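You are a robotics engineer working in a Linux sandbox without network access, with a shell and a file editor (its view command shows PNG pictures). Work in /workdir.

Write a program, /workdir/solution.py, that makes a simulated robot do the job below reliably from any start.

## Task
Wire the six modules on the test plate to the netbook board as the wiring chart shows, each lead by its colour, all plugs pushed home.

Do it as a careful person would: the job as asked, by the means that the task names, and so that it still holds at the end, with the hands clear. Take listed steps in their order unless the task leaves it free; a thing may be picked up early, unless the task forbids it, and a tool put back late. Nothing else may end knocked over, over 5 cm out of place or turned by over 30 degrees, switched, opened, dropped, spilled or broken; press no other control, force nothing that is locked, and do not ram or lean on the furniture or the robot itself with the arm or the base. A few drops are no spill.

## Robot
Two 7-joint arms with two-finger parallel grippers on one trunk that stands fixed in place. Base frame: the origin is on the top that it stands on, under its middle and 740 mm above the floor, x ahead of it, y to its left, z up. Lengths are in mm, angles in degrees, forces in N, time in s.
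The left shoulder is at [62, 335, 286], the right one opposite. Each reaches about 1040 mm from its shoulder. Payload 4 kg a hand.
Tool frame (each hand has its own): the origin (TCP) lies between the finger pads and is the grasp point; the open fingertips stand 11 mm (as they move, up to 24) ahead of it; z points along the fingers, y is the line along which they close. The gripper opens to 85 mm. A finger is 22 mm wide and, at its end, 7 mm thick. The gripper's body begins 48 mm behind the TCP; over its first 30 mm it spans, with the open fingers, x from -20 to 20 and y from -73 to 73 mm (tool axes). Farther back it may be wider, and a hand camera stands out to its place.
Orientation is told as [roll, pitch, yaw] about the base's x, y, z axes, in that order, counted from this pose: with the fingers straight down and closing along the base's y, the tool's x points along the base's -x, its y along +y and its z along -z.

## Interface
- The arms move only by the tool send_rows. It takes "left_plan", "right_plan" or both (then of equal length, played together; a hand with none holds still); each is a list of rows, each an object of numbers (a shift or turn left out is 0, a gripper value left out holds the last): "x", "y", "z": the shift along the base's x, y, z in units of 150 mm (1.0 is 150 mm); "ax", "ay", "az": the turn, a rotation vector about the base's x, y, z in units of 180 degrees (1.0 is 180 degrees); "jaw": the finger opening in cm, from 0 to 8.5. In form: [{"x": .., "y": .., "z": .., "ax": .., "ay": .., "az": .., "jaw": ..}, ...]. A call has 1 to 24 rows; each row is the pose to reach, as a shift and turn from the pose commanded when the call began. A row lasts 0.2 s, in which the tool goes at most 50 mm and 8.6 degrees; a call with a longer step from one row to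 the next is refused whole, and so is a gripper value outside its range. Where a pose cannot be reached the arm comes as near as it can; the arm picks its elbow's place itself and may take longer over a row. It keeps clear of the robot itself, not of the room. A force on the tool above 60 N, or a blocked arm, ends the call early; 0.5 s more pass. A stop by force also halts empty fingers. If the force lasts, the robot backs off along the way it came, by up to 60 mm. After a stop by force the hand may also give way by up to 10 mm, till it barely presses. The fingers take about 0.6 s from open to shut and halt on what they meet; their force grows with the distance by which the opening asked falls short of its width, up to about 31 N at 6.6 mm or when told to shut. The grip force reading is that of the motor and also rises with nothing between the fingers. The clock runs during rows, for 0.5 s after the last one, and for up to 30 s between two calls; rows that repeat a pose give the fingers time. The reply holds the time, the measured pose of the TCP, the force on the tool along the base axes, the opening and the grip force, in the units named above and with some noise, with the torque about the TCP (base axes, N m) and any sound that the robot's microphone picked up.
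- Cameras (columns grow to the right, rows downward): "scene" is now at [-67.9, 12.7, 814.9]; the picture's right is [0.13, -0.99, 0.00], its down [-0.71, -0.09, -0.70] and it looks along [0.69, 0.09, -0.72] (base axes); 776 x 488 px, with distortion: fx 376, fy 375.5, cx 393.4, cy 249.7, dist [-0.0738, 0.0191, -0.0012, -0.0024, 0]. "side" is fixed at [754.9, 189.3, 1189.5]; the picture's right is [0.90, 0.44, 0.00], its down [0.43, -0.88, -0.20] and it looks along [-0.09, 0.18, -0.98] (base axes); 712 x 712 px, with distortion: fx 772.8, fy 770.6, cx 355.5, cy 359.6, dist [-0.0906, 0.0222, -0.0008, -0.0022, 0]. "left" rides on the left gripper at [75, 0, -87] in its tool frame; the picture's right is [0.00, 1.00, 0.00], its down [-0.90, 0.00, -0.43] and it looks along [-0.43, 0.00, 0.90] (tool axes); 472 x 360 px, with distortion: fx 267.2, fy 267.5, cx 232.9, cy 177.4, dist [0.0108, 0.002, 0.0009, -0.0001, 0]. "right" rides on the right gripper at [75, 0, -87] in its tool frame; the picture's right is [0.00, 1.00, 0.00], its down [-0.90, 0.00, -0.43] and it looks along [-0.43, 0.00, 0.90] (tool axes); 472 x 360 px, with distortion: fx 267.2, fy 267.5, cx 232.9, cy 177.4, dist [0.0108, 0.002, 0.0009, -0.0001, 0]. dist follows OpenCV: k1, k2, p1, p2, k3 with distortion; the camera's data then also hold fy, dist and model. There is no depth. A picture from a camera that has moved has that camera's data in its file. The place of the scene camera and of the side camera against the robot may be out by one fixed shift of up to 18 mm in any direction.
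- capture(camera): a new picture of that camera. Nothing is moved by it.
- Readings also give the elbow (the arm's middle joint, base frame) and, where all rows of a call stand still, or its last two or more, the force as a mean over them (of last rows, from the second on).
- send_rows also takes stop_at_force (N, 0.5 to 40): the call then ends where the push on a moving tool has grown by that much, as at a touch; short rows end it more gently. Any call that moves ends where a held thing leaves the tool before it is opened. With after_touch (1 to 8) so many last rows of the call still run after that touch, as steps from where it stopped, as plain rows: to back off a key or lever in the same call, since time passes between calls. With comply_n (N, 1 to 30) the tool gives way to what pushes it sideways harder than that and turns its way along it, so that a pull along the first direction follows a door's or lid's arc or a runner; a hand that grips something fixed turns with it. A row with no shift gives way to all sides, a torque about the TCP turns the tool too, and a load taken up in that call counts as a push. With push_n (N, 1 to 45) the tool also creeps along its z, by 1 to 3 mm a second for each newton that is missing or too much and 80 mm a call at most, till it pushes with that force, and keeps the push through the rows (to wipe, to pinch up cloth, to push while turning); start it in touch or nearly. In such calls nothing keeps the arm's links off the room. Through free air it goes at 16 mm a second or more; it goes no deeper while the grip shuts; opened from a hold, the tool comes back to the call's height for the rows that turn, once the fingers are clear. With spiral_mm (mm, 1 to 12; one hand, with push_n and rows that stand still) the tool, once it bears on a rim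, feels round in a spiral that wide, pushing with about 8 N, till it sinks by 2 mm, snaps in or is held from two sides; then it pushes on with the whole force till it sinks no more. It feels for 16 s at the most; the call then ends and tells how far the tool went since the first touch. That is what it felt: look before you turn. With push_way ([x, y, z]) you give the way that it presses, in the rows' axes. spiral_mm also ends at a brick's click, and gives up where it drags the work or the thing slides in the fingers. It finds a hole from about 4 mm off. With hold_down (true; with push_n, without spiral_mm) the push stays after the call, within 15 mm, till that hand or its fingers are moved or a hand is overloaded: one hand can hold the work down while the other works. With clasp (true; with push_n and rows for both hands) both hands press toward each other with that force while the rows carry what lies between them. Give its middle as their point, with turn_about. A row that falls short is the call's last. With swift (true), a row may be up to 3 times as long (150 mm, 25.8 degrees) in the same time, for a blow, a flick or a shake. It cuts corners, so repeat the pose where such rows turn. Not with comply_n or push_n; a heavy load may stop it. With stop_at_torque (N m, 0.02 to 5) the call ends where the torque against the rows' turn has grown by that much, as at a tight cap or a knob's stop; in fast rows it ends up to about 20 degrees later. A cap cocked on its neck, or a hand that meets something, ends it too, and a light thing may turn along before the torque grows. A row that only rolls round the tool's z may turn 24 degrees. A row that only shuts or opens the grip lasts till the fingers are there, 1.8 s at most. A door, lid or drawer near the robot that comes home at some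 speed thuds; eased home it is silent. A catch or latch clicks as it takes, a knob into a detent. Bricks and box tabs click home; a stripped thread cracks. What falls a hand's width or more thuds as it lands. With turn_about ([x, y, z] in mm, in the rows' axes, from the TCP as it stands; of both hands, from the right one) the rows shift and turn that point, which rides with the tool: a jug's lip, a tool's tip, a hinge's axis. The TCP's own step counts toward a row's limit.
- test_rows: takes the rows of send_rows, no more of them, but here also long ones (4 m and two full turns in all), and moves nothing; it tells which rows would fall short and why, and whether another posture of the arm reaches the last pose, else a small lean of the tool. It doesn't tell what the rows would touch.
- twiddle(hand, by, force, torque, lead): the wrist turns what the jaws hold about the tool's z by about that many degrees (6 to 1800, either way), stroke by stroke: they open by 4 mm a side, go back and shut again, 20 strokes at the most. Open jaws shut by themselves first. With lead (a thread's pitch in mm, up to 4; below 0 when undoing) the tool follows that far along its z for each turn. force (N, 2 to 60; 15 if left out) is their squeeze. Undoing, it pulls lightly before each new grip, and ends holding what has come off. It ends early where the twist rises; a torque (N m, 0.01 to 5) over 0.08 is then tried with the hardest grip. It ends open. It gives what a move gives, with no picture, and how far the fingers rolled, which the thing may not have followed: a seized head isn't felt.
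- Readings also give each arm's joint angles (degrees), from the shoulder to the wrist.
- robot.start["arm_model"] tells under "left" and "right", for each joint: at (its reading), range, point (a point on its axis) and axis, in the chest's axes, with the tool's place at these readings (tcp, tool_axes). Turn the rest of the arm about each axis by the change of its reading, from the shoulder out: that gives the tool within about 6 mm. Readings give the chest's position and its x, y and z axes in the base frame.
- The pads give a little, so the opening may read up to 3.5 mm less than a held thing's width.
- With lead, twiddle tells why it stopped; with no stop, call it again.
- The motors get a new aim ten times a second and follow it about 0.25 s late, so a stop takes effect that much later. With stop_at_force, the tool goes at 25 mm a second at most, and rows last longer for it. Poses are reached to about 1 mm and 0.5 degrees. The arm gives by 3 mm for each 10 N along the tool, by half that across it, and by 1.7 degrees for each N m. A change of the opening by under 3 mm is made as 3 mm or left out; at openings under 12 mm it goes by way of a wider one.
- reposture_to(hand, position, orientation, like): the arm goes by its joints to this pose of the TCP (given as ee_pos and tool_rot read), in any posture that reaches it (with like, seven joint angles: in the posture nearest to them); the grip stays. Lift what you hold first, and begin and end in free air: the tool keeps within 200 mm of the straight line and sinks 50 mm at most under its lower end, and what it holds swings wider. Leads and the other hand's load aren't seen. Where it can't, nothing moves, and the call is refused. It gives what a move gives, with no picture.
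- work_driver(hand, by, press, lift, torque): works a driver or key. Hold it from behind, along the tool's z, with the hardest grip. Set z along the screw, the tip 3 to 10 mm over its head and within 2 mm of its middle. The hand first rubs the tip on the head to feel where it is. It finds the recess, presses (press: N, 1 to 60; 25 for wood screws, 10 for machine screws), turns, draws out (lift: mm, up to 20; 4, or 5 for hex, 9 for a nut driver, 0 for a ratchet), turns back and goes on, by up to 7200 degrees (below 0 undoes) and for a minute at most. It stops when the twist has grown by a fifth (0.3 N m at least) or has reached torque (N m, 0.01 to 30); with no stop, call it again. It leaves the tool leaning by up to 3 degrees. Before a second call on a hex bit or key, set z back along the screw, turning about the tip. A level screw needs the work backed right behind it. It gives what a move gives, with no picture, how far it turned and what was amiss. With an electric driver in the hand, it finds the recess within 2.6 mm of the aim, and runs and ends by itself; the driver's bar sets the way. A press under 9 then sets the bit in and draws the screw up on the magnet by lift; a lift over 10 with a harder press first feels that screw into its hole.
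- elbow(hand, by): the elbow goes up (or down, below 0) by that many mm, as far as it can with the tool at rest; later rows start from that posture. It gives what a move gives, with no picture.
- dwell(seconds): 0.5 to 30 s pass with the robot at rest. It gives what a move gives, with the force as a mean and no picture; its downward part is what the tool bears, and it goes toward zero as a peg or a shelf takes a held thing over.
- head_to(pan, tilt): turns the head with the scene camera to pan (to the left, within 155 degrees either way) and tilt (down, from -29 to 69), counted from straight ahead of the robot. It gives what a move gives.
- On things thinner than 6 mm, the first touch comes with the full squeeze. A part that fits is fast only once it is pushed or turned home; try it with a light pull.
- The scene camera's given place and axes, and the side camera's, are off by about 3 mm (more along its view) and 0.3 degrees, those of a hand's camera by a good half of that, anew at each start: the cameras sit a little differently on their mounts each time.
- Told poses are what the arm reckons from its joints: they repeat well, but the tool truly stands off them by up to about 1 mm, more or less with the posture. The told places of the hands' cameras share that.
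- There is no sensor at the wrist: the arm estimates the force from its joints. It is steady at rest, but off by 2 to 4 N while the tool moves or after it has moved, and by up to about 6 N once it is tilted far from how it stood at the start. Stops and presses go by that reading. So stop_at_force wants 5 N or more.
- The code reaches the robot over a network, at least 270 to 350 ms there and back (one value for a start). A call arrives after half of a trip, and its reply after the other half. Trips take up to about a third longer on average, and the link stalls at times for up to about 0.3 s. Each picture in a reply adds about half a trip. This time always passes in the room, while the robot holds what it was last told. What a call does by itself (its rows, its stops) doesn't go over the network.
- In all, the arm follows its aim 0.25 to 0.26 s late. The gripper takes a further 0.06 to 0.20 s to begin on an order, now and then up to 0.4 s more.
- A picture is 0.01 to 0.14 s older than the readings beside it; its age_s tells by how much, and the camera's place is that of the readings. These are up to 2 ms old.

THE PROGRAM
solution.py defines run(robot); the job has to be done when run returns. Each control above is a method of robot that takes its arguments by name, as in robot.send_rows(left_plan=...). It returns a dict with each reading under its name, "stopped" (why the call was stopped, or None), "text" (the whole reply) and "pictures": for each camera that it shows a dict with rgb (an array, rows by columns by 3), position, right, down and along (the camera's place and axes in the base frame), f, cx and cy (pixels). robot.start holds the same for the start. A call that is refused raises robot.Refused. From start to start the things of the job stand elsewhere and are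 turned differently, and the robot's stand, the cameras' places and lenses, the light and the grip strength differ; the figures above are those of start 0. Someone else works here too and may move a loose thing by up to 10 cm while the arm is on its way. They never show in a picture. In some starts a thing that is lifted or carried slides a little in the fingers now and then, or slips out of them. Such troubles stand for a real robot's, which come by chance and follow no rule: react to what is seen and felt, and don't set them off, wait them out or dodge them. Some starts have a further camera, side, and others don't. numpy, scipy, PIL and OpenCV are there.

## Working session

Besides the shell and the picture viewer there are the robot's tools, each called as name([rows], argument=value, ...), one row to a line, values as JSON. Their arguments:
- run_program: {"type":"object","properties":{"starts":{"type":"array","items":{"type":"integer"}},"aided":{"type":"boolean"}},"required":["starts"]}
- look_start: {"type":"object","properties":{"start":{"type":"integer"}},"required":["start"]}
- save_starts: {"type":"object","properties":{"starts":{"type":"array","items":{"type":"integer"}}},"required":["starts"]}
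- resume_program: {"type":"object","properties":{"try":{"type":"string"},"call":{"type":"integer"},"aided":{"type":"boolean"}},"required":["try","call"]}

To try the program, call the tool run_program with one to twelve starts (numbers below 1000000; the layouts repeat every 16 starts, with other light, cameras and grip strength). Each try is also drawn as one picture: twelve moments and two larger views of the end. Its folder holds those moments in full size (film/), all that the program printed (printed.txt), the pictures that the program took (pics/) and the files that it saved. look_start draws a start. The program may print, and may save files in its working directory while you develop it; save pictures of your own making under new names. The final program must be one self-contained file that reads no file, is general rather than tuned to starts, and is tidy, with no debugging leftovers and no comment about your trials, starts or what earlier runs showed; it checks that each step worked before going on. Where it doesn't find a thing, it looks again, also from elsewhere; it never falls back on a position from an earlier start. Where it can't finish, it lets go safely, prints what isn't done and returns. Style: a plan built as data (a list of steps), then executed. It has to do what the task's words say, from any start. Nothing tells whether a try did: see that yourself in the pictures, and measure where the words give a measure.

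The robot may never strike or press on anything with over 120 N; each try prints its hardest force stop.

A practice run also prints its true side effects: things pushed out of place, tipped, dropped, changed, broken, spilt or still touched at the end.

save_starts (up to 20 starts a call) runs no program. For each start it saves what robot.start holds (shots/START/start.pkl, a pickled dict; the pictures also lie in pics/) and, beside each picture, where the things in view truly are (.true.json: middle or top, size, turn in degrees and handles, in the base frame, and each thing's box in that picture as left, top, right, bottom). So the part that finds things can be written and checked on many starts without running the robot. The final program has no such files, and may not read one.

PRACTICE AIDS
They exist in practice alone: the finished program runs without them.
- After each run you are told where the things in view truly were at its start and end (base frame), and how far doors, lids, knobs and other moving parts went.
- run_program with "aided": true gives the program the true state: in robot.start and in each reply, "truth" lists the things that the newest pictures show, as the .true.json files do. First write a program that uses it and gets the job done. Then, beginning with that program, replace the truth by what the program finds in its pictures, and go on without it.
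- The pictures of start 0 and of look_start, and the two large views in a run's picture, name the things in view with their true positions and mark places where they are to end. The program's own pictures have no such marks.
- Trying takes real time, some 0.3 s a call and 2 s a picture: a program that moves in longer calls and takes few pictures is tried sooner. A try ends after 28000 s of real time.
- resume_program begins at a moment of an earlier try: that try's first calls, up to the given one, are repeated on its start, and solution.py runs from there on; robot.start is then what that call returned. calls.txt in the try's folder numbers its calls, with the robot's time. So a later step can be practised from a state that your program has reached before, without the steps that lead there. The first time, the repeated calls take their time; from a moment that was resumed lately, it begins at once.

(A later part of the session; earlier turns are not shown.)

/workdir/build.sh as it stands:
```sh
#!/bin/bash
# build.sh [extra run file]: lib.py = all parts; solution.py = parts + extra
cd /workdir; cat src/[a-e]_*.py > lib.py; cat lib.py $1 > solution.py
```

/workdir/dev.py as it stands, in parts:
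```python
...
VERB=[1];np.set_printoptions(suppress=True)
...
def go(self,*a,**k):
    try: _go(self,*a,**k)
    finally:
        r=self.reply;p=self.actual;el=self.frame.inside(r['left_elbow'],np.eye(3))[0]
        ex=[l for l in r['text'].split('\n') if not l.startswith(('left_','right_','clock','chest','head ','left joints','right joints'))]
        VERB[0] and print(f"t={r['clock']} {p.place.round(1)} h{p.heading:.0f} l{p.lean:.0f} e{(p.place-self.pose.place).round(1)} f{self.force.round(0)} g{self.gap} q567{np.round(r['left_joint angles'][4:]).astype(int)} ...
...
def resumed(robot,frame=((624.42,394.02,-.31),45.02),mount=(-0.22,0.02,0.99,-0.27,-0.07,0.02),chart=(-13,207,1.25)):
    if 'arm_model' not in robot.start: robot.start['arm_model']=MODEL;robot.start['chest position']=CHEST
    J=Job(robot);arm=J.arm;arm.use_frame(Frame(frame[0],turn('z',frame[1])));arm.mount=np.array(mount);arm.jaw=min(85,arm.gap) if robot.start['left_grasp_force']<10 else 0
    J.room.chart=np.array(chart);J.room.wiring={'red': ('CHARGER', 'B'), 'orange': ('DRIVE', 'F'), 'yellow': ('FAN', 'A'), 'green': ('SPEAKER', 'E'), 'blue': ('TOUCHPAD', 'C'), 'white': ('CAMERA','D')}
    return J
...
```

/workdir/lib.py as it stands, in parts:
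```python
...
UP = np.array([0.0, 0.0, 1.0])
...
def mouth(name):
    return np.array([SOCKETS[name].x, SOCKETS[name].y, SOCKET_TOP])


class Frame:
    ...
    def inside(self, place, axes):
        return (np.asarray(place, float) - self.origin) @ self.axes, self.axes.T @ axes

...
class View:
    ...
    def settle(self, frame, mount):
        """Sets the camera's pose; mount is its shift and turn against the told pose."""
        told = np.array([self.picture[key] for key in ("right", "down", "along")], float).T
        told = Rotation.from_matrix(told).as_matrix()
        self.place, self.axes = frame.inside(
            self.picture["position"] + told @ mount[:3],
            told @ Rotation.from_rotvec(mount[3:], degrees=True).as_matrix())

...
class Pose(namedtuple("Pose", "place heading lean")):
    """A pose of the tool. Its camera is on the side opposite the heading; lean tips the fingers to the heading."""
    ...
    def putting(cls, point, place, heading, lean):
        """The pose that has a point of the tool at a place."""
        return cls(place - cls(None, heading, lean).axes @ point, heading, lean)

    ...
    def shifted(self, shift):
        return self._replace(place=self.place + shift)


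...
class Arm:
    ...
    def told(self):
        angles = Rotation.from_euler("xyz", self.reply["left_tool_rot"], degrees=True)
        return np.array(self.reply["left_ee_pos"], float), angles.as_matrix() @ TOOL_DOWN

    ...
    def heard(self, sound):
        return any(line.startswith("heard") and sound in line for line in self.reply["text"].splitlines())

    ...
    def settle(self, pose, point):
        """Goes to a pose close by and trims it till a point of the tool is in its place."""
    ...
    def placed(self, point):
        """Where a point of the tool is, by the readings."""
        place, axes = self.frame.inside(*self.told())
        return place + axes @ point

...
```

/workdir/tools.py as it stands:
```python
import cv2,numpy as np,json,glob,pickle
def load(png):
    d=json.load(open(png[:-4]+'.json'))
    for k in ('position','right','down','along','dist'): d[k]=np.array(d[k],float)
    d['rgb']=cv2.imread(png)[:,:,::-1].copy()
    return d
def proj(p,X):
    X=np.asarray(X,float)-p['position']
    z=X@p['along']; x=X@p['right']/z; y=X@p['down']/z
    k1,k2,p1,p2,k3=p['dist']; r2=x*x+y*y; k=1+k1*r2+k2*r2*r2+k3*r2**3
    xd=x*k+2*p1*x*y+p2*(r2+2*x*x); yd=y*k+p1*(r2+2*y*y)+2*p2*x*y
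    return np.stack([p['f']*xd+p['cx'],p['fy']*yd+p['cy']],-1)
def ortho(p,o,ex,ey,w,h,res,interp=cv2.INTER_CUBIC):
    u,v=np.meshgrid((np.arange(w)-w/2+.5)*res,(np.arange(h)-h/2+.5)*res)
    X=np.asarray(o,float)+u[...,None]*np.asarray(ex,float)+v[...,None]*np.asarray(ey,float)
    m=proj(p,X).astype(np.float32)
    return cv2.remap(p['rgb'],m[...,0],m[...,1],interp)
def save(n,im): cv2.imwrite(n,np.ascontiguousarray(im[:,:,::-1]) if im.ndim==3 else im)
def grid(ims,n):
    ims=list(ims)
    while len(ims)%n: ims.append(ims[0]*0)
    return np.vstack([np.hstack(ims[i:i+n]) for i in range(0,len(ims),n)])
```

```bash
cd /workdir && for s in 2 1 5 6; do echo "#### $s"; cut -c1-260 runs/025_start$s/log.txt; done
```

```text
#### 2
[ 11.   263.5   -7.25] {'red': ('CHARGER', 'B'), 'orange': ('DRIVE', 'F'), 'yellow': ('FAN', 'A'), 'green': ('SPEAKER', 'E'), 'blue': ('TOUCHPAD', 'C'), 'white': ('CAMERA', 'D')}
FRAME [625.13 392.8   -0.51] [-0.03  0.07 45.06] [-0.84  0.31 -0.96  0.04  0.21  0.1 ]
===== orange 55.0
   fit orange [-288.   161.4    4.4] [93.   1.1 -1.6] 0.053
   grip 0.0 skew 0 slant 32 lay 2.4 Lay(entry=Entry(socket='DRIVE', heading=270), trail=235, overshoot=30)
   NOTE picked [0.7 0.3 1.2] tilt 90 yaw 3
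   NOTE hover [ 0.5 -0.4  1.3] tilt 1 yaw 0
   push [0] -7.9/-0 -4.6/-1 -2.7/-2 -0.2/-2 1.2/-0 2.6/2 4.1/4 4.7/7 6.8/7 [-0.  4. 11.] [100.7   0. ] True
   laid r 177.0 off [43. -4.  5.]
   fit orange [  31.  -163.1    5.3] [-147.     5.9    4.9] 0.044
   grip 4.0 skew 20 slant 44 Entry(socket='F', heading=270)
   NOTE picked [ 0.5 -0.3  4.2] tilt 90 yaw -34
   NOTE over [ 1.2 -1.2  5. ] tilt 2 yaw -181
   NOTE hover [ 0.7 -0.4  5.5] tilt 2 yaw -181
   push [0] -7.2/0 -4.5/1 -3.7/3 -2.6/6 -2.1/8 -1.1/9 -0.1/13 -0.3/16 0.5/18 1.0/21 1.7/22 3.2/23 3.8/24 6.6/24 7.4/27 8.3/29 [-7.  7. 34.] [ 33.  -62.8] True
===== blue 199.4
   fit blue [226.7 -76.6   5.9] [-76.3   4.4   4.1] 0.044
   grip 0.6 skew 0 slant 38 lay 2.4 Lay(entry=Entry(socket='C', heading=270), trail=235, overshoot=30)
   NOTE picked [ 1.3  0.1 -0.6] tilt 90 yaw 13
   NOTE hover [ 1.7 -0.5 -0.4] tilt 1 yaw -181
   push [0] -7.2/0 -4.8/-0 -1.6/-2 0.2/-1 2.0/1 2.6/2 4.1/5 4.5/7 [-4.  4. 11.] [-31.   -0.2] True
   laid r 182.0 off [21.  2.  5.]
   fit blue [-123.4 -157.9    6.1] [-147.4    2.4    0.8] 0.049
   grip 3.8 skew -10 slant 38 Entry(socket='TOUCHPAD', heading=270)
   NOTE picked [ 1.1  0.5 -1.2] tilt 90 yaw 112
   NOTE over [ 0.4 -0.8 -0.2] tilt 2 yaw -1
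   NOTE hover [ 1.5  0.3 -0.7] tilt 1 yaw -1
   push [0] -6.7/0 -4.7/1 -1.9/0 0.2/0 1.7/2 3.0/5 3.7/8 5.0/12 5.9/15 6.0/18 [-3.  8. 17.] [-99.2 -72.8] True
===== white 346.9
   fit white [ 270.8 -136.4    7.9] [-84.3   7.3   1.3] 0.13
   grip 0.5 skew 10 slant 32 lay 3.4 Lay(entry=Entry(socket='CAMERA', heading=90), trail=120, overshoot=30)
   NOTE picked [ 1.3 -0.2  1.3] tilt 90 yaw 17
   NOTE hover [ 0.8 -0.4  2.5] tilt 1 yaw 0
   push [0] -6.0/0 -3.8/-2 -1.7/-1 -0.2/2 1.1/6 2.2/8 2.9/11 4.6/13 [ 1.  4. 12.] [-99.6  71.9] True
   laid r 181.0 off [34.  1.  5.]
   fit white [-163.3  240.8    7. ] [134.3   2.2  -0.5] 0.08
   grip 0.5 skew 0 slant 38 Entry(socket='D', heading=270)
   NOTE picked [0.5 0.2 1.9] tilt 90 yaw 44
   NOTE over [0.  0.  1.6] tilt 0 yaw 0
   NOTE hover [ 0.1 -0.5  2. ] tilt 0 yaw 0
   push [0] -6.7/-0 -4.4/0 -1.9/0 0.2/2 1.5/4 2.3/7 3.5/10 5.6/11 [-2.  6. 11.] [32.8 -0.1] True
===== green 493.6
   fit green [-311.6  229.3    6. ] [87.5  0.1 -4.1] 0.093
   grip 0.0 skew 0 slant 32 lay 2.2 Lay(entry=Entry(socket='SPEAKER', heading=240), trail=225, overshoot=30)
   NOTE picked [ 0.6 -0.5  2.5] tilt 90 yaw -2
   NOTE hover [-0.2 -0.3  2.4] tilt 1 yaw -30
   push [0] -6.5/0 -4.3/1 -2.0/1 0.8/1 1.8/3 3.1/6 6.2/5 6.7/8 7.3/11 8.2/15 [-2.  5. 14.] [-99.1   0.6] True
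   laid r 196.0 off [-4.  3.  5.]
   fit green [-239.9 -134.7    6.8] [-147.1    4.4    3.6] 0.121
   grip 1.4 skew 0 slant 44 Entry(socket='E', heading=60)
   NOTE picked [0.8 0.2 1.3] tilt 90 yaw -58
   NOTE over [ 0.5 -0.1  1.3] tilt 1 yaw -30
   NOTE hover [-0.1 -0.6  1. ] tilt 1 yaw -30
   push [0] -7.1/-0 -4.6/0 -2.2/-0 0.3/-0 1.1/3 4.5/3 5.7/5 7.7/4 8.5/7 9.3/10 10.2/12 11.1/14 12.0/17 12.4/21 [-5.  7. 21.] [-31.4 -56.7] True
===== red 651.2
   fit red [ 343.2 -106.7    7.8] [-78.1   7.2   6.1] 0.075
   grip 2.0 skew 20 slant 32 lay 1.3 Lay(entry=Entry(socket='CHARGER', heading=30), trail=35, overshoot=30)
   push [0] -6.8/0 -3.7/0 -1.7/-1 -1.2/3 0.1/6 0.5/7 0.8/10 1.9/12 2.4/15 2.9/18 3.7/20 [-5.  5. 18.] [101.  -71.3] True
   laid r 192.0 off [ 1. -7.  5.]
   fit red [259.8  33.5   5.6] [29.7  3.4 -2.9] 0.074
   grip 0.4 skew 0 slant 44 Entry(socket='B', heading=225)
   push [0] -6.8/-0 -4.4/0 -1.6/1 -0.7/4 0.5/6 1.4/8 2.1/11 2.7/14 3.4/17 [ 0.  5. 18.] [32.4 58.2] True
===== yellow 824.9
   fit yellow [-258.2  216.     6.3] [101.5   4.6  -0.4] 0.085
   grip 0.0 skew 0 slant 32 lay 0.7 Lay(entry=Entry(socket='FAN', heading=300), trail=320, overshoot=30)
   NOTE picked [0.9 0.1 2.5] tilt 90 yaw 12
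   NOTE hover [ 1.  -0.3  1.6] tilt 1 yaw 30
   push [0] -6.9/-0 -4.5/1 -1.6/1 0.3/1 0.4/4 1.3/7 2.0/10 3.3/13 3.6/16 4.2/19 4.7/22 [-5.  4. 19.] [101.3  72. ] True
   laid r 196.0 off [-15. -18.   5.]
   fit yellow [234.4 -71.    6.9] [-37.1  -0.9   1. ] 0.062
   grip 1.0 skew 0 slant 44 Entry(socket='A', heading=240)
   NOTE picked [0.7 0.  0.4] tilt 90 yaw 53
   NOTE over [0.8 0.  0.7] tilt 0 yaw -211
   NOTE hover [ 1.  -1.2  0.9] tilt 0 yaw -210
   push [0] -7.0/0 -4.2/1 -1.8/-0 0.4/-1 1.8/2 2.9/5 3.8/7 4.8/11 5.3/14 [-0.  3. 13.] [-31.4  58.4] True
#### 1
[-13.5 206.5   1. ] {'red': ('CHARGER', 'B'), 'orange': ('DRIVE', 'F'), 'yellow': ('FAN', 'A'), 'green': ('SPEAKER', 'E'), 'blue': ('TOUCHPAD', 'C'), 'white': ('CAMERA', 'D')}
FRAME [624.48 394.09   0.03] [-0.    0.01 45.2 ] [-0.49  0.5   0.82 -0.21  0.02 -0.14]
===== orange 57.1
   fit orange [-260.6  184.3    4.9] [93.9  3.2 -0.3] 0.036
   grip 0.0 skew 0 slant 32 lay 2.4 Lay(entry=Entry(socket='DRIVE', heading=270), trail=235, overshoot=30)
   NOTE picked [0.4 0.6 0.3] tilt 90 yaw 4
   NOTE hover [ 0.5 -0.1  0.6] tilt 1 yaw 0
   push [0] -7.6/0 -4.0/0 -2.2/1 0.4/1 1.6/2 3.0/4 3.8/7 4.7/10 5.7/12 6.7/13 [-1.  1. 11.] [99.9 -0.3] True
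   laid r 183.0 off [28. -3.  5.]
   fit orange [  15.7 -163.3    4. ] [-141.8    5.1    4.9] 0.037
   grip 3.2 skew 10 slant 50 Entry(socket='F', heading=270)
   NOTE picked [ 0.6 -0.6  2.7] tilt 90 yaw -40
   NOTE over [ 0.2 -0.2  2.8] tilt 1 yaw -180
   NOTE hover [ 0.6 -0.3  2.6] tilt 1 yaw -180
   push [0] -6.8/-0 -4.5/0 -2.0/0 -0.5/2 0.8/4 1.2/7 2.3/9 3.9/11 3.9/15 [-3.  3. 13.] [ 32.2 -59. ] True
===== blue 200.2
   fit blue [ 223.5 -116.5    4.5] [-88.3   6.4   4.5] 0.049
   grip 0.6 skew 0 slant 38 lay 2.4 Lay(entry=Entry(socket='C', heading=270), trail=235, overshoot=30)
   NOTE picked [0.6 0.2 0.5] tilt 90 yaw 1
   NOTE hover [ 0.5 -0.2  1. ] tilt 1 yaw -181
   push [0] -7.0/-0 -5.0/0 -2.4/0 0.4/-0 1.4/3 2.2/6 3.1/9 3.9/11 4.6/15 6.1/16 [-3.  2. 13.] [-31.9  -0.3] True
   laid r 184.0 off [30. -5.  5.]
   fit blue [-114.8 -165.2    4.6] [-141.9    5.8   -1. ] 0.049
   grip 3.5 skew 0 slant 44 Entry(socket='TOUCHPAD', heading=270)
   NOTE picked [1.  0.4 0.7] tilt 90 yaw 128
   NOTE over [1.2 0.5 0.8] tilt 1 yaw -1
   NOTE hover [ 0.6 -0.1  0.6] tilt 1 yaw -1
   push [0] -6.6/0 -4.0/-0 -1.9/-0 0.8/-0 1.2/3 1.2/7 1.2/12 1.4/16 | [-4.  4. 15.] [-99.4 -72.7] False
   NOTE hover [0.9 0.2 0.1] tilt 0 yaw -1
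   push [0] -7.2/-0 -3.9/0 -1.4/0 0.8/0 1.0/4 1.1/9 1.2/12 1.3/16 | [-4.  5. 16.] [-99.2 -75.1] False
   NOTE hover [0.9 0.1 0.3] tilt 1 yaw 0
   push [0] -7.2/0 -4.9/1 -2.1/1 -0.0/1 0.8/3 0.8/7 0.9/13 0.9/15 | [-2.  3. 15.] [-99.5 -70.1] False
   NOTE hover [ 1.3 -0.3 -0.1] tilt 1 yaw 0
   push [0] -7.0/0 -4.7/-0 -2.1/-1 0.0/-0 0.8/2 0.8/8 0.8/11 0.8/16 | [-2.  4. 16.] [-100.1  -78. ] False
   NOTE hover [1.2 0.  0.7] tilt 1 yaw 0
   push [0] -6.7/0 -4.6/-0 -1.9/-0 0.2/-0 0.9/4 0.9/7 0.9/13 0.9/16 | [-4.  4. 15.] [-96.9 -71.9] False
   NOTE hover [ 1.7 -0.2  0.5] tilt 1 yaw 0
   push [0] -7.6/-0 -5.5/0 -2.5/-0 -0.3/-0 0.9/2 0.9/8 0.9/11 0.9/16 | [-2.  5. 17.] [-102.8  -72.6] False
   NOTE hover [ 1.  -0.1 -0.1] tilt 1 yaw 0
   push [0] -6.9/-0 -4.7/-1 -1.0/1 0.9/-0 0.9/4 0.9/9 1.0/13 1.0/18 | [-4.  6. 17.] [-99.6 -66.5] False
Traceback (most recent call last):
  File "solution.py", line 1312, in run
    try: main(robot);res='END'
         ~~~~^^^^^^^
  File "solution.py", line 1322, in main
    J.second_end(col,place)
    ~~~~~~~~~~~~^^^^^^^^^^^
  File "solution.py", line 1257, in second_end
    self.insert(grip, colour, entry)
    ~~~~~~~~~~~^^^^^^^^^^^^^^^^^^^^^
  File "solution.py", line 1186, in insert
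    self.feel_in(grip, colour, entry)
    ~~~~~~~~~~~~^^^^^^^^^^^^^^^^^^^^^
  File "solution.py", line 1182, in feel_in
    raise Trouble("the plug does not go in")
<run_path>.Trouble: the plug does not go in
#### 5
[-22.  207.   -5.5] {'red': ('CHARGER', 'B'), 'orange': ('DRIVE', 'F'), 'yellow': ('FAN', 'A'), 'green': ('SPEAKER', 'E'), 'blue': ('TOUCHPAD', 'C'), 'white': ('CAMERA', 'D')}
FRAME [625.11 393.89  -0.46] [ 0.01 -0.08 44.92] [ 0.45  0.18 -0.33 -0.39  0.15  0.13]
===== orange 57.5
   fit orange [-269.4  137.8    5.9] [93.2  3.8 -0.4] 0.04
   grip 0.0 skew 0 slant 32 lay 2.4 Lay(entry=Entry(socket='DRIVE', heading=270), trail=235, overshoot=30)
   NOTE picked [1.3 0.  0.8] tilt 90 yaw 3
   NOTE hover [ 1.  0. -0.] tilt 0 yaw 0
   push [0] -6.5/-0 -4.1/0 -2.0/0 0.5/0 1.8/3 2.4/6 3.2/7 3.3/10 4.9/12 4.9/16 7.5/15 [-7.  5. 19.] [100.2  -0.3] True
   laid r 184.0 off [31. -6.  5.]
   fit orange [  17.7 -165.9    5.2] [-140.4    4.6    3.3] 0.032
   grip 2.8 skew 10 slant 50 Entry(socket='F', heading=270)
   NOTE picked [ 0.2 -0.3  0.1] tilt 90 yaw -39
   NOTE over [-0.  -0.8 -0. ] tilt 1 yaw -181
   NOTE hover [-0.2  0.4  0.5] tilt 1 yaw -181
   push [0] -7.0/-0 -4.6/0 -2.3/1 0.0/1 1.8/4 2.2/6 3.0/9 3.5/12 4.5/15 5.6/16 6.0/19 6.3/21 6.1/24 6.9/27 7.6/28 8.8/31 11.8/25 13.0/34 13.1/36 13.0/40 13.1/45 | [-12.  12.  46.] [ 32.1 -61.8] False
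   NOTE hover [ 2.4 -0.5 -5.5] tilt 6 yaw -180
   push [0] -7.0/-0 -4.1/1 -1.8/0 0.6/0 2.9/1 5.4/1 6.7/3 8.0/6 8.1/9 8.4/12 9.5/13 9.5/18 10.2/21 10.3/24 11.0/27 11.5/29 12.9/30 12.9/33 13.0/38 12.9/41 | [-11.  11.  41.] [ 32.1 -63.1] False
   NOTE hover [ 3.   0.2 -5.7] tilt 7 yaw -180
   push [0] -6.8/-0 -4.4/-0 -2.5/0 0.8/-0 2.8/-1 5.3/-0 6.9/3 6.8/6 6.8/11 6.8/14 6.8/17 | [-4.  5. 18.] [ 31.8 -54.6] False
   NOTE hover [ 2.9 -0.4 -6.8] tilt 7 yaw -180
   push [0, 4, 8, -4, -8, 0] -7.6/-0 -4.9/0 -2.9/1 0.1/1 2.3/1 5.4/2 7.1/2 7.1/7 7.2/9 7.1/14 7.2/17 7.2/21 7.2/24 7.2/28 7.3/30 8.1/32 9.1/34 11.2/33 12.8/35 12.8/37 12.9/42 | 11.9/43 | 11.2/41 | 13.9/39 | 14.5/39 | 12.8/41 | [-8.  4. 42.] [ 32.9 -66. ] False
   NOTE hover [  4.5   0.1 -11.1] tilt 23 yaw -180
   push [0] -7.5/-0 -4.6/1 -2.2/1 0.1/1 2.7/1 4.9/1 7.5/1 9.8/1 12.5/1 13.1/4 13.2/7 13.1/12 13.1/15 | [-3.  4. 15.] [ 31.6 -65.2] False
   NOTE hover [  4.   -0.1 -11.1] tilt 23 yaw -180
   push [0, np.int64(4), np.int64(8), np.int64(-4), np.int64(-8), 0] -6.5/0 -4.6/0 -2.4/0 0.1/-0 3.4/0 5.5/0 7.8/0 10.3/1 13.1/1 13.0/4 13.0/8 13.0/12 12.9/16 13.0/19 13.2/21 13.1/26 13.0/29 13.0/33 12.9/37 13.0/41 | 12.3/42 | 11.4/43 | 13.9/40 | 14.4/38 | 13.
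   NOTE hover [  3.9   0.5 -10.5] tilt 25 yaw -180
   push [0] -7.0/-0 -4.4/-0 -2.1/-0 0.8/-0 3.2/1 5.6/-1 8.3/-2 10.7/-1 12.9/-0 13.1/3 13.0/7 13.0/10 13.0/15 | [-3.  5. 17.] [ 34.1 -58. ] False
   NOTE hover [  4.2  -0.5 -10.6] tilt 25 yaw -180
   push [0] -6.9/0 -4.8/0 -1.9/0 0.2/-0 2.5/1 4.8/0 8.0/1 10.0/1 12.7/1 13.2/5 13.3/8 13.2/12 13.2/15 | [-4.  4. 16.] [ 29.1 -58.6] False
   NOTE hover [  4.3  -0.4 -10.8] tilt 25 yaw -180
   push [0, 4, 8, -4, -8, 0] -7.7/-0 -4.6/-0 -2.5/0 -0.2/-0 2.1/-0 4.9/1 7.5/-0 10.0/0 12.6/-0 13.3/2 13.3/7 13.3/10 13.3/14 13.2/17 13.3/21 13.2/24 13.2/29 13.2/32 13.1/37 13.1/40 13.1/44 | 12.2/46 | 11.3/47 | 13.8/45 | 14.4/43 | 13.3/45 | [-13.  14.  45.] [ 
   NOTE hover [  4.1   0.5 -11.6] tilt 25 yaw -180
   push [0] -7.1/0 -4.0/1 -2.1/1 0.4/1 3.1/1 6.4/1 8.3/2 10.7/3 13.4/3 15.9/2 18.4/2 20.3/3 20.4/8 20.3/11 20.3/15 | [-2.  4. 15.] [ 32.7 -51.7] False
   NOTE hover [  4.1  -0.3 -11.1] tilt 25 yaw -180
   push [0, np.int64(-4), np.int64(-8), np.int64(4), np.int64(8), 0] -6.5/-0 -4.2/1 -1.6/0 1.0/-1 3.1/-0 5.7/-0 8.1/0 11.2/-1 13.2/0 15.4/0 18.4/-0 19.5/2 20.3/6 20.3/9 20.2/14 20.3/17 20.3/21 20.3/25 20.3/29 20.2/32 20.2/37 20.0/39 20.1/44 | 20.2/43 | 20.7/43
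Traceback (most recent call last):
  File "solution.py", line 1312, in run
    try: main(robot);res='END'
         ~~~~^^^^^^^
  File "solution.py", line 1322, in main
    J.second_end(col,place)
    ~~~~~~~~~~~~^^^^^^^^^^^
  File "solution.py", line 1257, in second_end
    self.insert(grip, colour, entry)
    ~~~~~~~~~~~^^^^^^^^^^^^^^^^^^^^^
  File "solution.py", line 1186, in insert
    self.feel_in(grip, colour, entry)
    ~~~~~~~~~~~~^^^^^^^^^^^^^^^^^^^^^
  File "solution.py", line 1182, in feel_in
    raise Trouble("the plug does not go in")
<run_path>.Trouble: the plug does not go in
#### 6
[-69.  232.5   8. ] {'red': ('CHARGER', 'B'), 'orange': ('DRIVE', 'F'), 'yellow': ('FAN', 'A'), 'green': ('SPEAKER', 'E'), 'blue': ('TOUCHPAD', 'C'), 'white': ('CAMERA', 'D')}
FRAME [623.82 394.03  -1.06] [ 0.01  0.06 44.92] [ 0.81  1.   -3.4  -0.16  0.03  0.03]
===== orange 59.9
   fit orange [-256.3  104.4    5.6] [89.5  3.8 -0.6] 0.043
   grip 0.0 skew 0 slant 32 lay 2.4 Lay(entry=Entry(socket='DRIVE', heading=270), trail=235, overshoot=30)
   NOTE picked [ 1.4 -0.1 -0.5] tilt 90 yaw -1
   NOTE hover [0.6 0.5 0.1] tilt 0 yaw 0
   push [0] -7.2/-0 -4.7/-1 -1.5/-1 0.3/-0 1.6/3 2.6/5 2.9/7 2.9/11 4.5/12 4.6/16 4.6/19 7.3/19 [-8.  5. 18.] [100.3  -0.8] True
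   laid r 181.0 off [23.  3.  5.]
   fit orange [  10.4 -157.3    4.8] [-146.3    5.3    6. ] 0.034
   grip 4.0 skew 10 slant 50 Entry(socket='F', heading=270)
   NOTE picked [ 1.3 -0.9  1.6] tilt 90 yaw -45
   NOTE over [0.4 0.1 1.1] tilt 1 yaw -181
   NOTE hover [-0.8  0.   0.6] tilt 1 yaw -181
   push [0] -7.7/-0 -5.0/0 -2.7/-0 -0.1/1 0.7/4 1.6/6 2.1/10 3.7/12 4.5/13 [-3.  2. 13.] [ 32.6 -57.8] True
===== blue 213.0
   fit blue [240.4 -23.2   5. ] [-78.4   1.4   2.2] 0.047
   grip 0.7 skew 0 slant 38 lay 2.4 Lay(entry=Entry(socket='C', heading=270), trail=235, overshoot=30)
   NOTE picked [1.8 0.2 1. ] tilt 90 yaw 11
   NOTE hover [ 0.3  0.5 -0.3] tilt 3 yaw -181
   push [0] -6.9/0 -4.3/-0 -1.4/-1 0.3/-1 1.5/2 2.2/6 2.7/9 4.0/11 5.1/14 8.0/12 [-5.  4. 15.] [-31.6  -0.3] True
   laid r 186.0 off [26. -5.  5.]
   fit blue [-118.6 -165.2    4.8] [-141.7    5.3    0.4] 0.044
   grip 3.5 skew 0 slant 38 Entry(socket='TOUCHPAD', heading=270)
   NOTE picked [ 1.5 -0.1  0.8] tilt 90 yaw 128
   NOTE over [-0.4  0.9  0.3] tilt 1 yaw -1
   NOTE hover [-0.  -0.   0.4] tilt 1 yaw -1
   push [0] -7.4/0 -4.8/0 -2.6/0 0.7/1 1.7/3 3.2/6 4.0/8 4.7/11 7.2/9 [-1.  0. 10.] [-99.9 -72.4] True
===== white 375.7
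   fit white [274.1 -81.5   5.9] [-96.9  -8.9   2.6] 0.086
   grip 4.6 skew 30 slant 32 lay 4.1 Lay(entry=Entry(socket='D', heading=270), trail=235, overshoot=30)
   NOTE picked [ 1.8 -0.1  7.5] tilt 90 yaw 22
   NOTE hover [1.1 0.3 6.8] tilt 3 yaw -180
   push [0] -6.9/-0 -5.9/2 -5.9/7 -3.8/8 -3.4/12 -3.5/15 -1.8/15 -1.8/19 -0.5/20 -0.5/25 [-7.  3. 23.] [32.8 -2.7] True
   laid r 192.0 off [ 27. -13.   5.]
Traceback (most recent call last):
  File "solution.py", line 1312, in run
    try: main(robot);res='END'
         ~~~~^^^^^^^
  File "solution.py", line 1322, in main
    J.second_end(col,place)
    ~~~~~~~~~~~~^^^^^^^^^^^
  File "solution.py", line 1237, in second_end
    cost, (grip, entry) = plan.second(plug, first, socket)
                          ~~~~~~~~~~~^^^^^^^^^^^^^^^^^^^^^
  File "solution.py", line 957, in second
    grip_cost, grip = self.grip(plug, slant, hard)
                      ~~~~~~~~~^^^^^^^^^^^^^^^^^^^
  File "solution.py", line 930, in grip
    grip = grip_for(plug, self.kind, slant, skew, play)
  File "solution.py", line 876, in grip_for
    width = SHAPES[kind].thick if abs(plug.roll) > 45 else SHAPES[kind].wide
                                      ^^^^^^^^^
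AttributeError: 'NoneType' object has no attribute 'roll'
```

View /workdir/runs/025_start2/film.png

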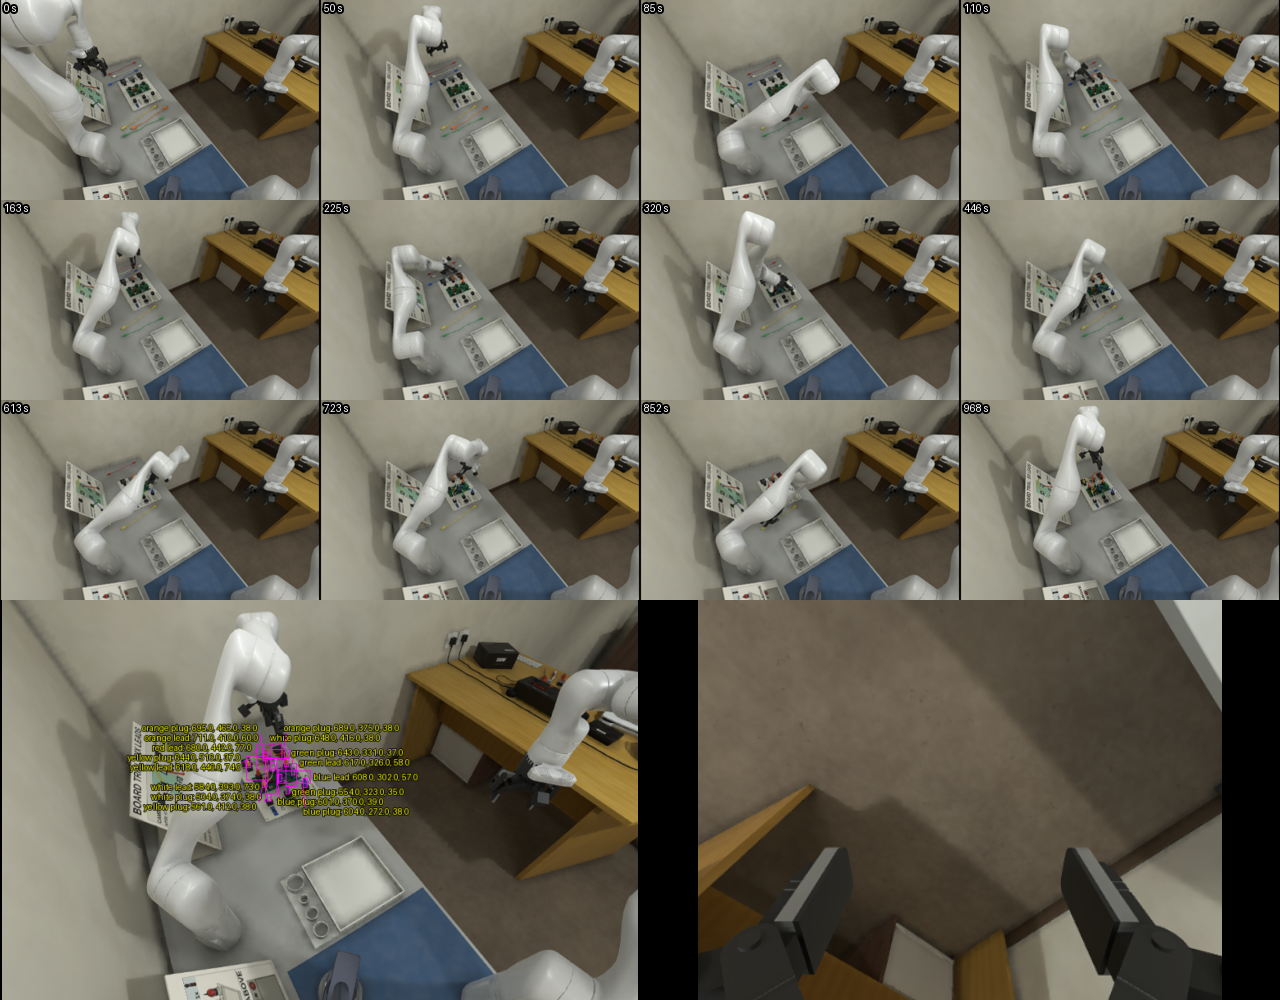

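```bash
cd /workdir && cat sh.py z.py; ls runs/025_start1/pics | grep png | tail -22 | tr '\n' ' '; ls runs/025_start1/film; tail -5 runs/025_start1/calls.txt | cut -c1-200
```

```text
import sys
from tools import *
# sh.py run cols scale ids...   (ids: number, or a-b, or 'all')
run=glob.glob(f'runs/{sys.argv[1]}*')[0];n=int(sys.argv[2]);sc=float(sys.argv[3])
fs=sorted(glob.glob(run+'/pics/*.png'),key=lambda f:int(f.split('/')[-1].split('_')[0]));sel=[]
for a in sys.argv[4:]:
    lo,hi=(a.split('-')+[a])[:2]
    sel+=[f for f in fs if int(lo)<=int(f.split('/')[-1].split('_')[0])<=int(hi)]
ims=[]
for f in sel:
    im=cv2.imread(f);w,h=int(472*sc),int(360*sc);k=min(w/im.shape[1],h/im.shape[0])
    im=cv2.resize(im,None,fx=k,fy=k,interpolation=cv2.INTER_CUBIC if k>1 else cv2.INTER_AREA);o=np.zeros((h,w,3),np.uint8);o[:im.shape[0],:im.shape[1]]=im[:h,:w]
    cv2.putText(o,f.split('/')[-1][:-4],(4,16),0,.55,(255,0,255),2);ims.append(o)
cv2.imwrite('v/a.png',grid(ims,n));print(len(ims))
import sys,glob,cv2,numpy as np
from tools import grid
# z.py RUN cols ids... : zoom on the in-hand region
run=glob.glob(f'runs/{sys.argv[1]}*')[0];ims=[]
for a in sys.argv[3:]:
    im=cv2.imread(f'{run}/pics/{int(a):03d}_left.png')[165:305,198:270]
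    im=cv2.resize((255*(im/255.)**.7).astype(np.uint8),None,fx=4,fy=4,interpolation=cv2.INTER_CUBIC);cv2.putText(im,a,(4,16),0,.55,(255,0,255),2);ims.append(im)
cv2.imwrite('v/a.png',grid(ims,int(sys.argv[2])))
091_left.png 101_left.png 111_left.png 117_left.png 134_left.png 138_left.png 144_left.png 146_left.png 155_left.png 167_left.png 186_left.png 191_left.png 193_left.png 202_left.png 211_left.png 218_left.png 231_left.png 247_left.png 263_left.png 276_left.png 292_left.png 307_left.png 00_0s.png
01_34s.png
02_57s.png
03_82s.png
04_107s.png
05_134s.png
06_161s.png
07_203s.png
08_254s.png
09_319s.png
10_374s.png
11_452s.png
273 446.6 s send_rows
274 447.8 s send_rows
275 449.0 s send_rows
276 450.3 s send_rows
277 451.5 s send_rows
```

```bash
cd /workdir && python3 sh.py 025_start1 2 1.4 211 218 146 186
```

```text
4
```

View /workdir/v/a.png

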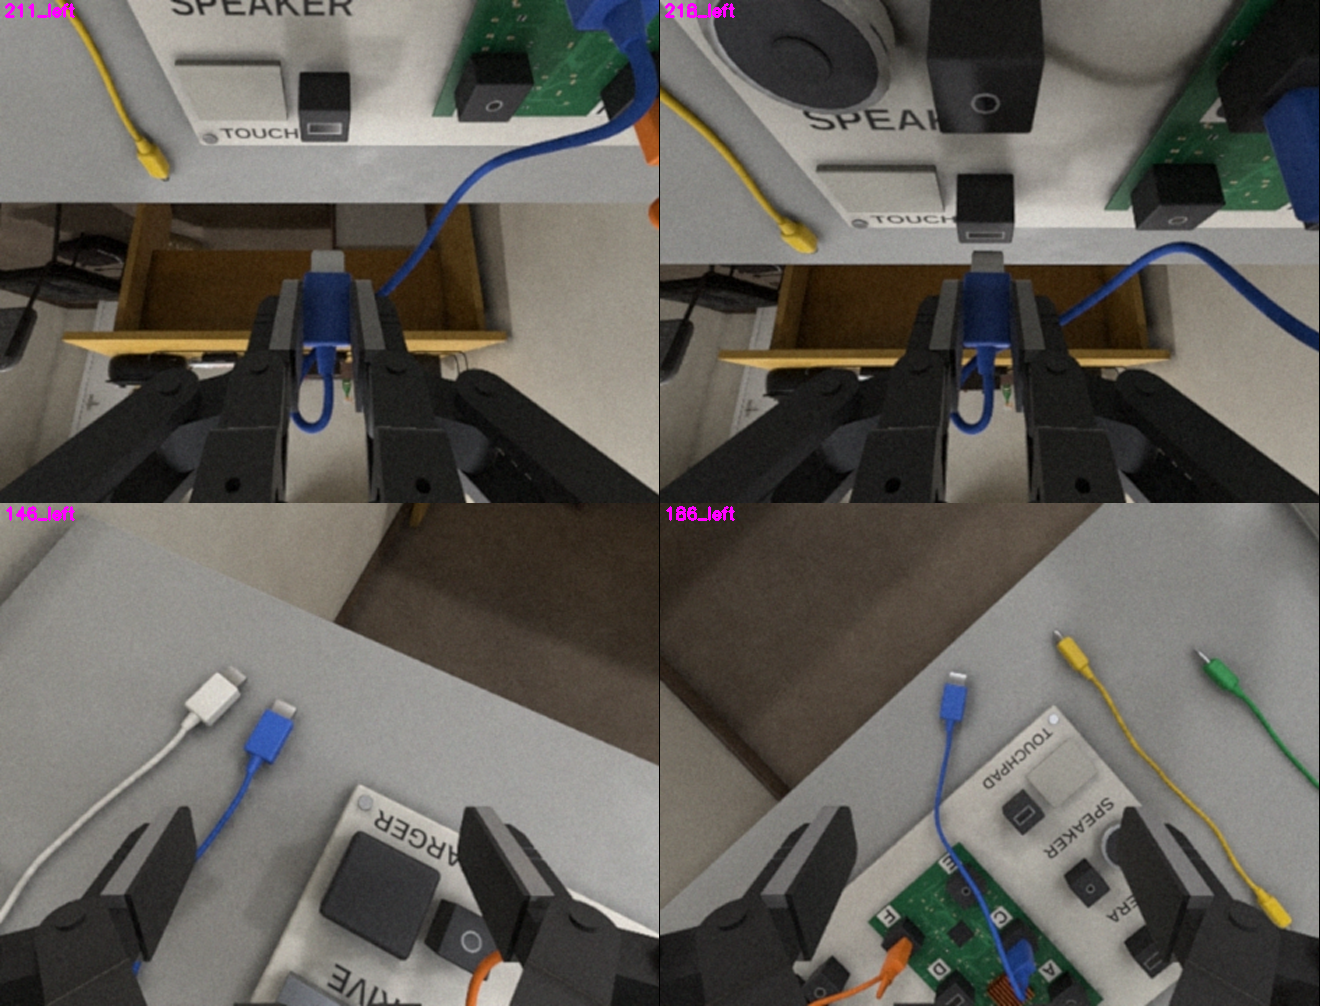

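```bash
cd /workdir && for s in 1 2 6; do ls runs/025_start$s/pics | grep png | sed 's/_left.png//' | tr '\n' ' '; echo; done; ls runs/025_start1/pics | tail -4; cat runs/025_start1/pics/218_left.json | head -50
```

```text
000 000_right.png 000_scene.png 000_side.png 004 006 010 012 019 021 024 026 029 031 036 039 041 047 060 084 089 091 101 111 117 134 138 144 146 155 167 186 191 193 202 211 218 231 247 263 276 292 307 
000 000_right.png 000_scene.png 000_side.png 004 006 010 012 015 018 023 025 028 031 035 038 040 050 063 082 087 089 095 105 108 133 137 143 145 151 159 176 181 183 192 201 208 225 228 234 236 245 256 274 279 281 290 297 304 318 322 324 326 335 346 367 369 371 376 382 389 411 414 420 422 431 445 470 474 476 484 490 495 510 513 515 517 526 536 554 556 558 566 570 575 590 
000 000_right.png 000_scene.png 000_side.png 004 006 010 013 019 022 024 027 030 033 037 040 042 052 065 092 096 099 105 115 122 139 142 147 149 158 169 191 196 198 203 213 219 235 238 244 246 255 265 286 288 290 
292_left.json
292_left.png
307_left.json
307_left.png
{"position": [508.7, 368.8, 85.7], "right": [0.7039, 0.7103, 0.0016], "down": [0.2483, -0.2481, 0.9364], "along": [0.6655, -0.6588, -0.3509], "f": 267.2, "cx": 232.9, "cy": 177.4, "fy": 267.5, "dist": [0.0108, 0.002, 0.0009, -0.0001, 0], "model": "radial", "age_s": 0.091}
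```

```bash
cd /workdir && python3 - <<'E'
import cv2,numpy as np
from tools import grid
ims=[]
for s,i in ((1,218),(1,231),(1,247),(2,208),(6,219),(1,167)):
    im=cv2.imread(f'runs/025_start{s}/pics/{i:03d}_left.png')[110:260,195:275]
    im=cv2.resize((255*(im/255.)**.7).astype(np.uint8),None,fx=5,fy=5,interpolation=cv2.INTER_CUBIC);cv2.putText(im,f'{s} {i}',(4,16),0,.55,(255,0,255),2);ims.append(im)
cv2.imwrite('v/a.png',grid(ims,3))
E
```

```text
(no output)
```

View /workdir/v/a.png

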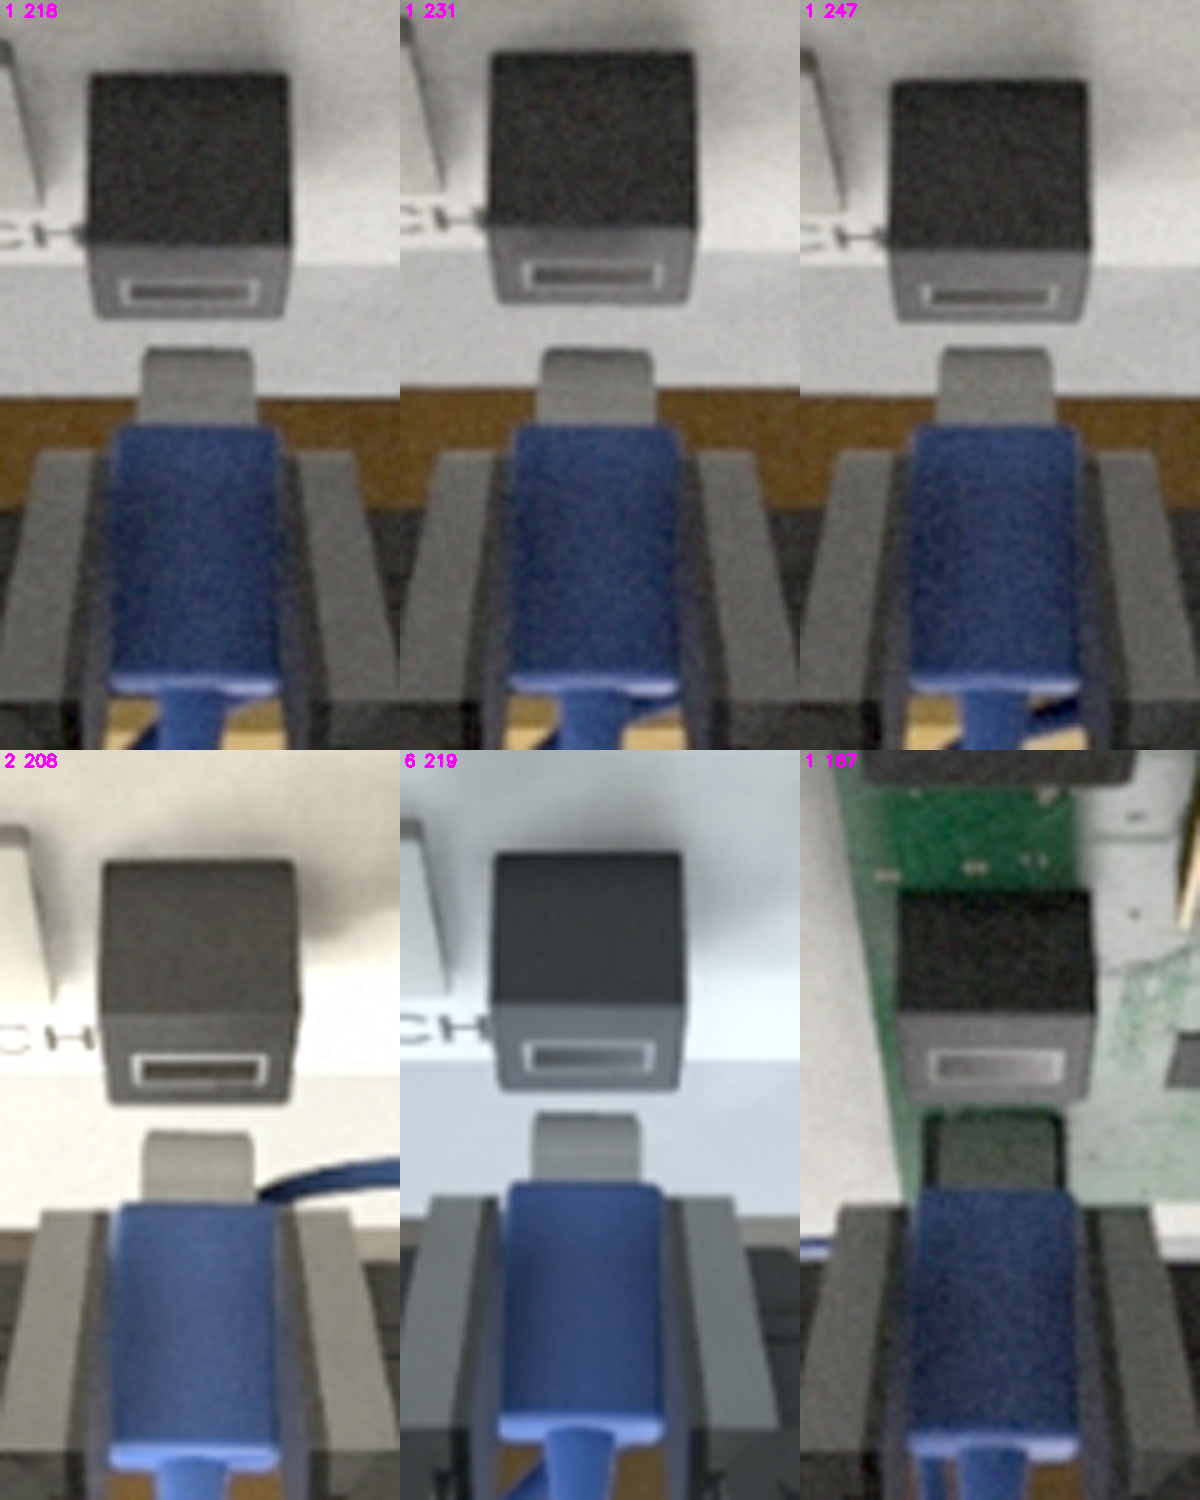

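```bash
cd /workdir && sed -n 178,200p runs/025_start1/calls.txt; head -3 runs/025_start1/calls.txt; ls runs/025_start1/ runs/024*; cat e5.py
```

```text
178 332.4 s send_rows
179 333.8 s send_rows
180 335.1 s send_rows
181 336.5 s send_rows
182 337.9 s send_rows
183 338.2 s capture
184 339.6 s send_rows
185 340.8 s send_rows
186 341.9 s send_rows
187 343.3 s send_rows
188 344.5 s send_rows
189 345.6 s send_rows
190 346.9 s send_rows
191 348.0 s send_rows
192 349.4 s send_rows
193 350.6 s send_rows
194 352.0 s send_rows
195 353.4 s send_rows
196 353.7 s capture
197 355.0 s send_rows
198 356.2 s send_rows
199 357.4 s send_rows
200 358.6 s send_rows
1 4.1 s send_rows
2 6.8 s send_rows
3 7.1 s capture
runs/024_start1:
calls.txt
film
film.png
log.txt
printed.txt
solution.py

runs/025_start1/:
calls.txt
film
film.png
log.txt
pics
printed.txt
solution.py
def main(robot):
    J=resumed(robot);arm=J.arm;J.room.seated={'DRIVE'};print(np.degrees(arm.angles),arm.chain.swing(arm.angles))
    P=[Pose(np.array([101,56,190.]),270,32),Pose(np.array([-7,-97,190.]),86,-20)]
    for p,po in arm.foresee(arm.pose,arm.angles,between([arm.pose,*P],25,7)):
        print(round(p.heading),po and (np.degrees(po.angles).round(),arm.chain.swing(po.angles).round()))
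    arm.go(P[0])
    for p in between(P,100,20): arm.go(p)
```

```bash
cd /workdir && cat > e5.py <<'E'
def main(robot):
    VERB[0]=0
    J=resumed(robot,((624.48,394.09,.03),45.2));arm=J.arm;arm.jaw=0
    place,axes=arm.frame.inside(*arm.told());S=mouth('TOUCHPAD');tip=(S+UP*7-place)@axes;lean=44
    print(arm.pose,tip)
    for dx in (-0.75,0.5,-2,1.75):
        for dy in (-3,-2,-1,0,1,2):
            arm.settle(Pose.putting(tip,S+[dx,dy,3],270,lean),tip);idle=arm.force;p0=arm.placed(tip)-S;log=[]
            for k in range(5):
                arm.go(arm.pose.shifted(-UP*2.5),speed=25,slack=40);f=arm.force-idle;p=arm.placed(tip)-S
                log.append(f'{-p[2]:.1f}/{f[2]:.0f}')
                if f[2]>5 or -p[2]>2.7: break
            print(p0.round(1),*log,p.round(1),f.round(),arm.heard('snap'))
            arm.go(Pose.putting(tip,S+[dx,dy,4],270,lean),speed=40,slack=40)
E
cat dev.py e5.py > /tmp/run.py; ./build.sh /tmp/run.py
```

```text
(no output)
```

resume_program(try="025_start1", call=183)

```text
start 1: the program ran to its end; ended at 586 s after 189 calls; force stops 0; side effects: blue test lead b is still touched; picture: runs/026_start1/film.png
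truly, at the start (base frame, mm): white lead middle [830.0, 602.0, 2.0]; white plug middle [899.0, 490.0, 5.0], turned 32.0 degrees; white plug middle [760.0, 714.0, 5.0], turned 32.0 degrees; green lead middle [368.0, 246.0, 2.0]; green plug middle [470.0, 159.0, 6.0], turned 50.0 degrees; green plug middle [265.0, 332.0, 6.0], turned 50.0 degrees; blue lead middle [774.0, 559.0, 2.0]; blue plug middle [868.0, 467.0, 5.0], turned 46.0 degrees; blue plug middle [680.0, 650.0, 5.0], turned 46.0 degrees; yellow lead middle [489.0, 249.0, 2.0]; yellow plug middle [578.0, 152.0, 6.0], turned 43.0 degrees; yellow plug middle [399.0, 346.0, 6.0], turned 43.0 degrees; orange lead middle [406.0, 256.0, 2.0]; orange plug middle [505.0, 169.0, 5.0], turned 49.0 degrees; orange plug middle [306.0, 342.0, 5.0], turned 49.0 degrees; red lead middle [730.0, 660.0, 2.0]
truly, at the end (base frame, mm): white lead middle [830.0, 602.0, 2.0]; white plug middle [899.0, 490.0, 5.0], turned 32.0 degrees; white plug middle [760.0, 714.0, 5.0], turned 32.0 degrees; green lead middle [368.0, 246.0, 2.0]; green plug middle [470.0, 159.0, 6.0], turned 50.0 degrees; green plug middle [265.0, 332.0, 6.0], turned 50.0 degrees; blue lead middle [618.0, 312.0, 68.0]; blue plug middle [602.0, 371.0, 38.0], turned -135.0 degrees; blue plug middle [606.0, 276.0, 52.0], turned 45.0 degrees; yellow lead middle [489.0, 249.0, 2.0]; yellow plug middle [578.0, 152.0, 6.0], turned 43.0 degrees; yellow plug middle [399.0, 346.0, 6.0], turned 43.0 degrees; orange lead middle [713.0, 410.0, 66.0]; orange plug middle [688.0, 376.0, 38.0], turned -135.0 degrees; orange plug middle [695.0, 465.0, 38.0], turned 45.0 degrees; red lead middle [730.0, 660.0, 2.0]
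END
```

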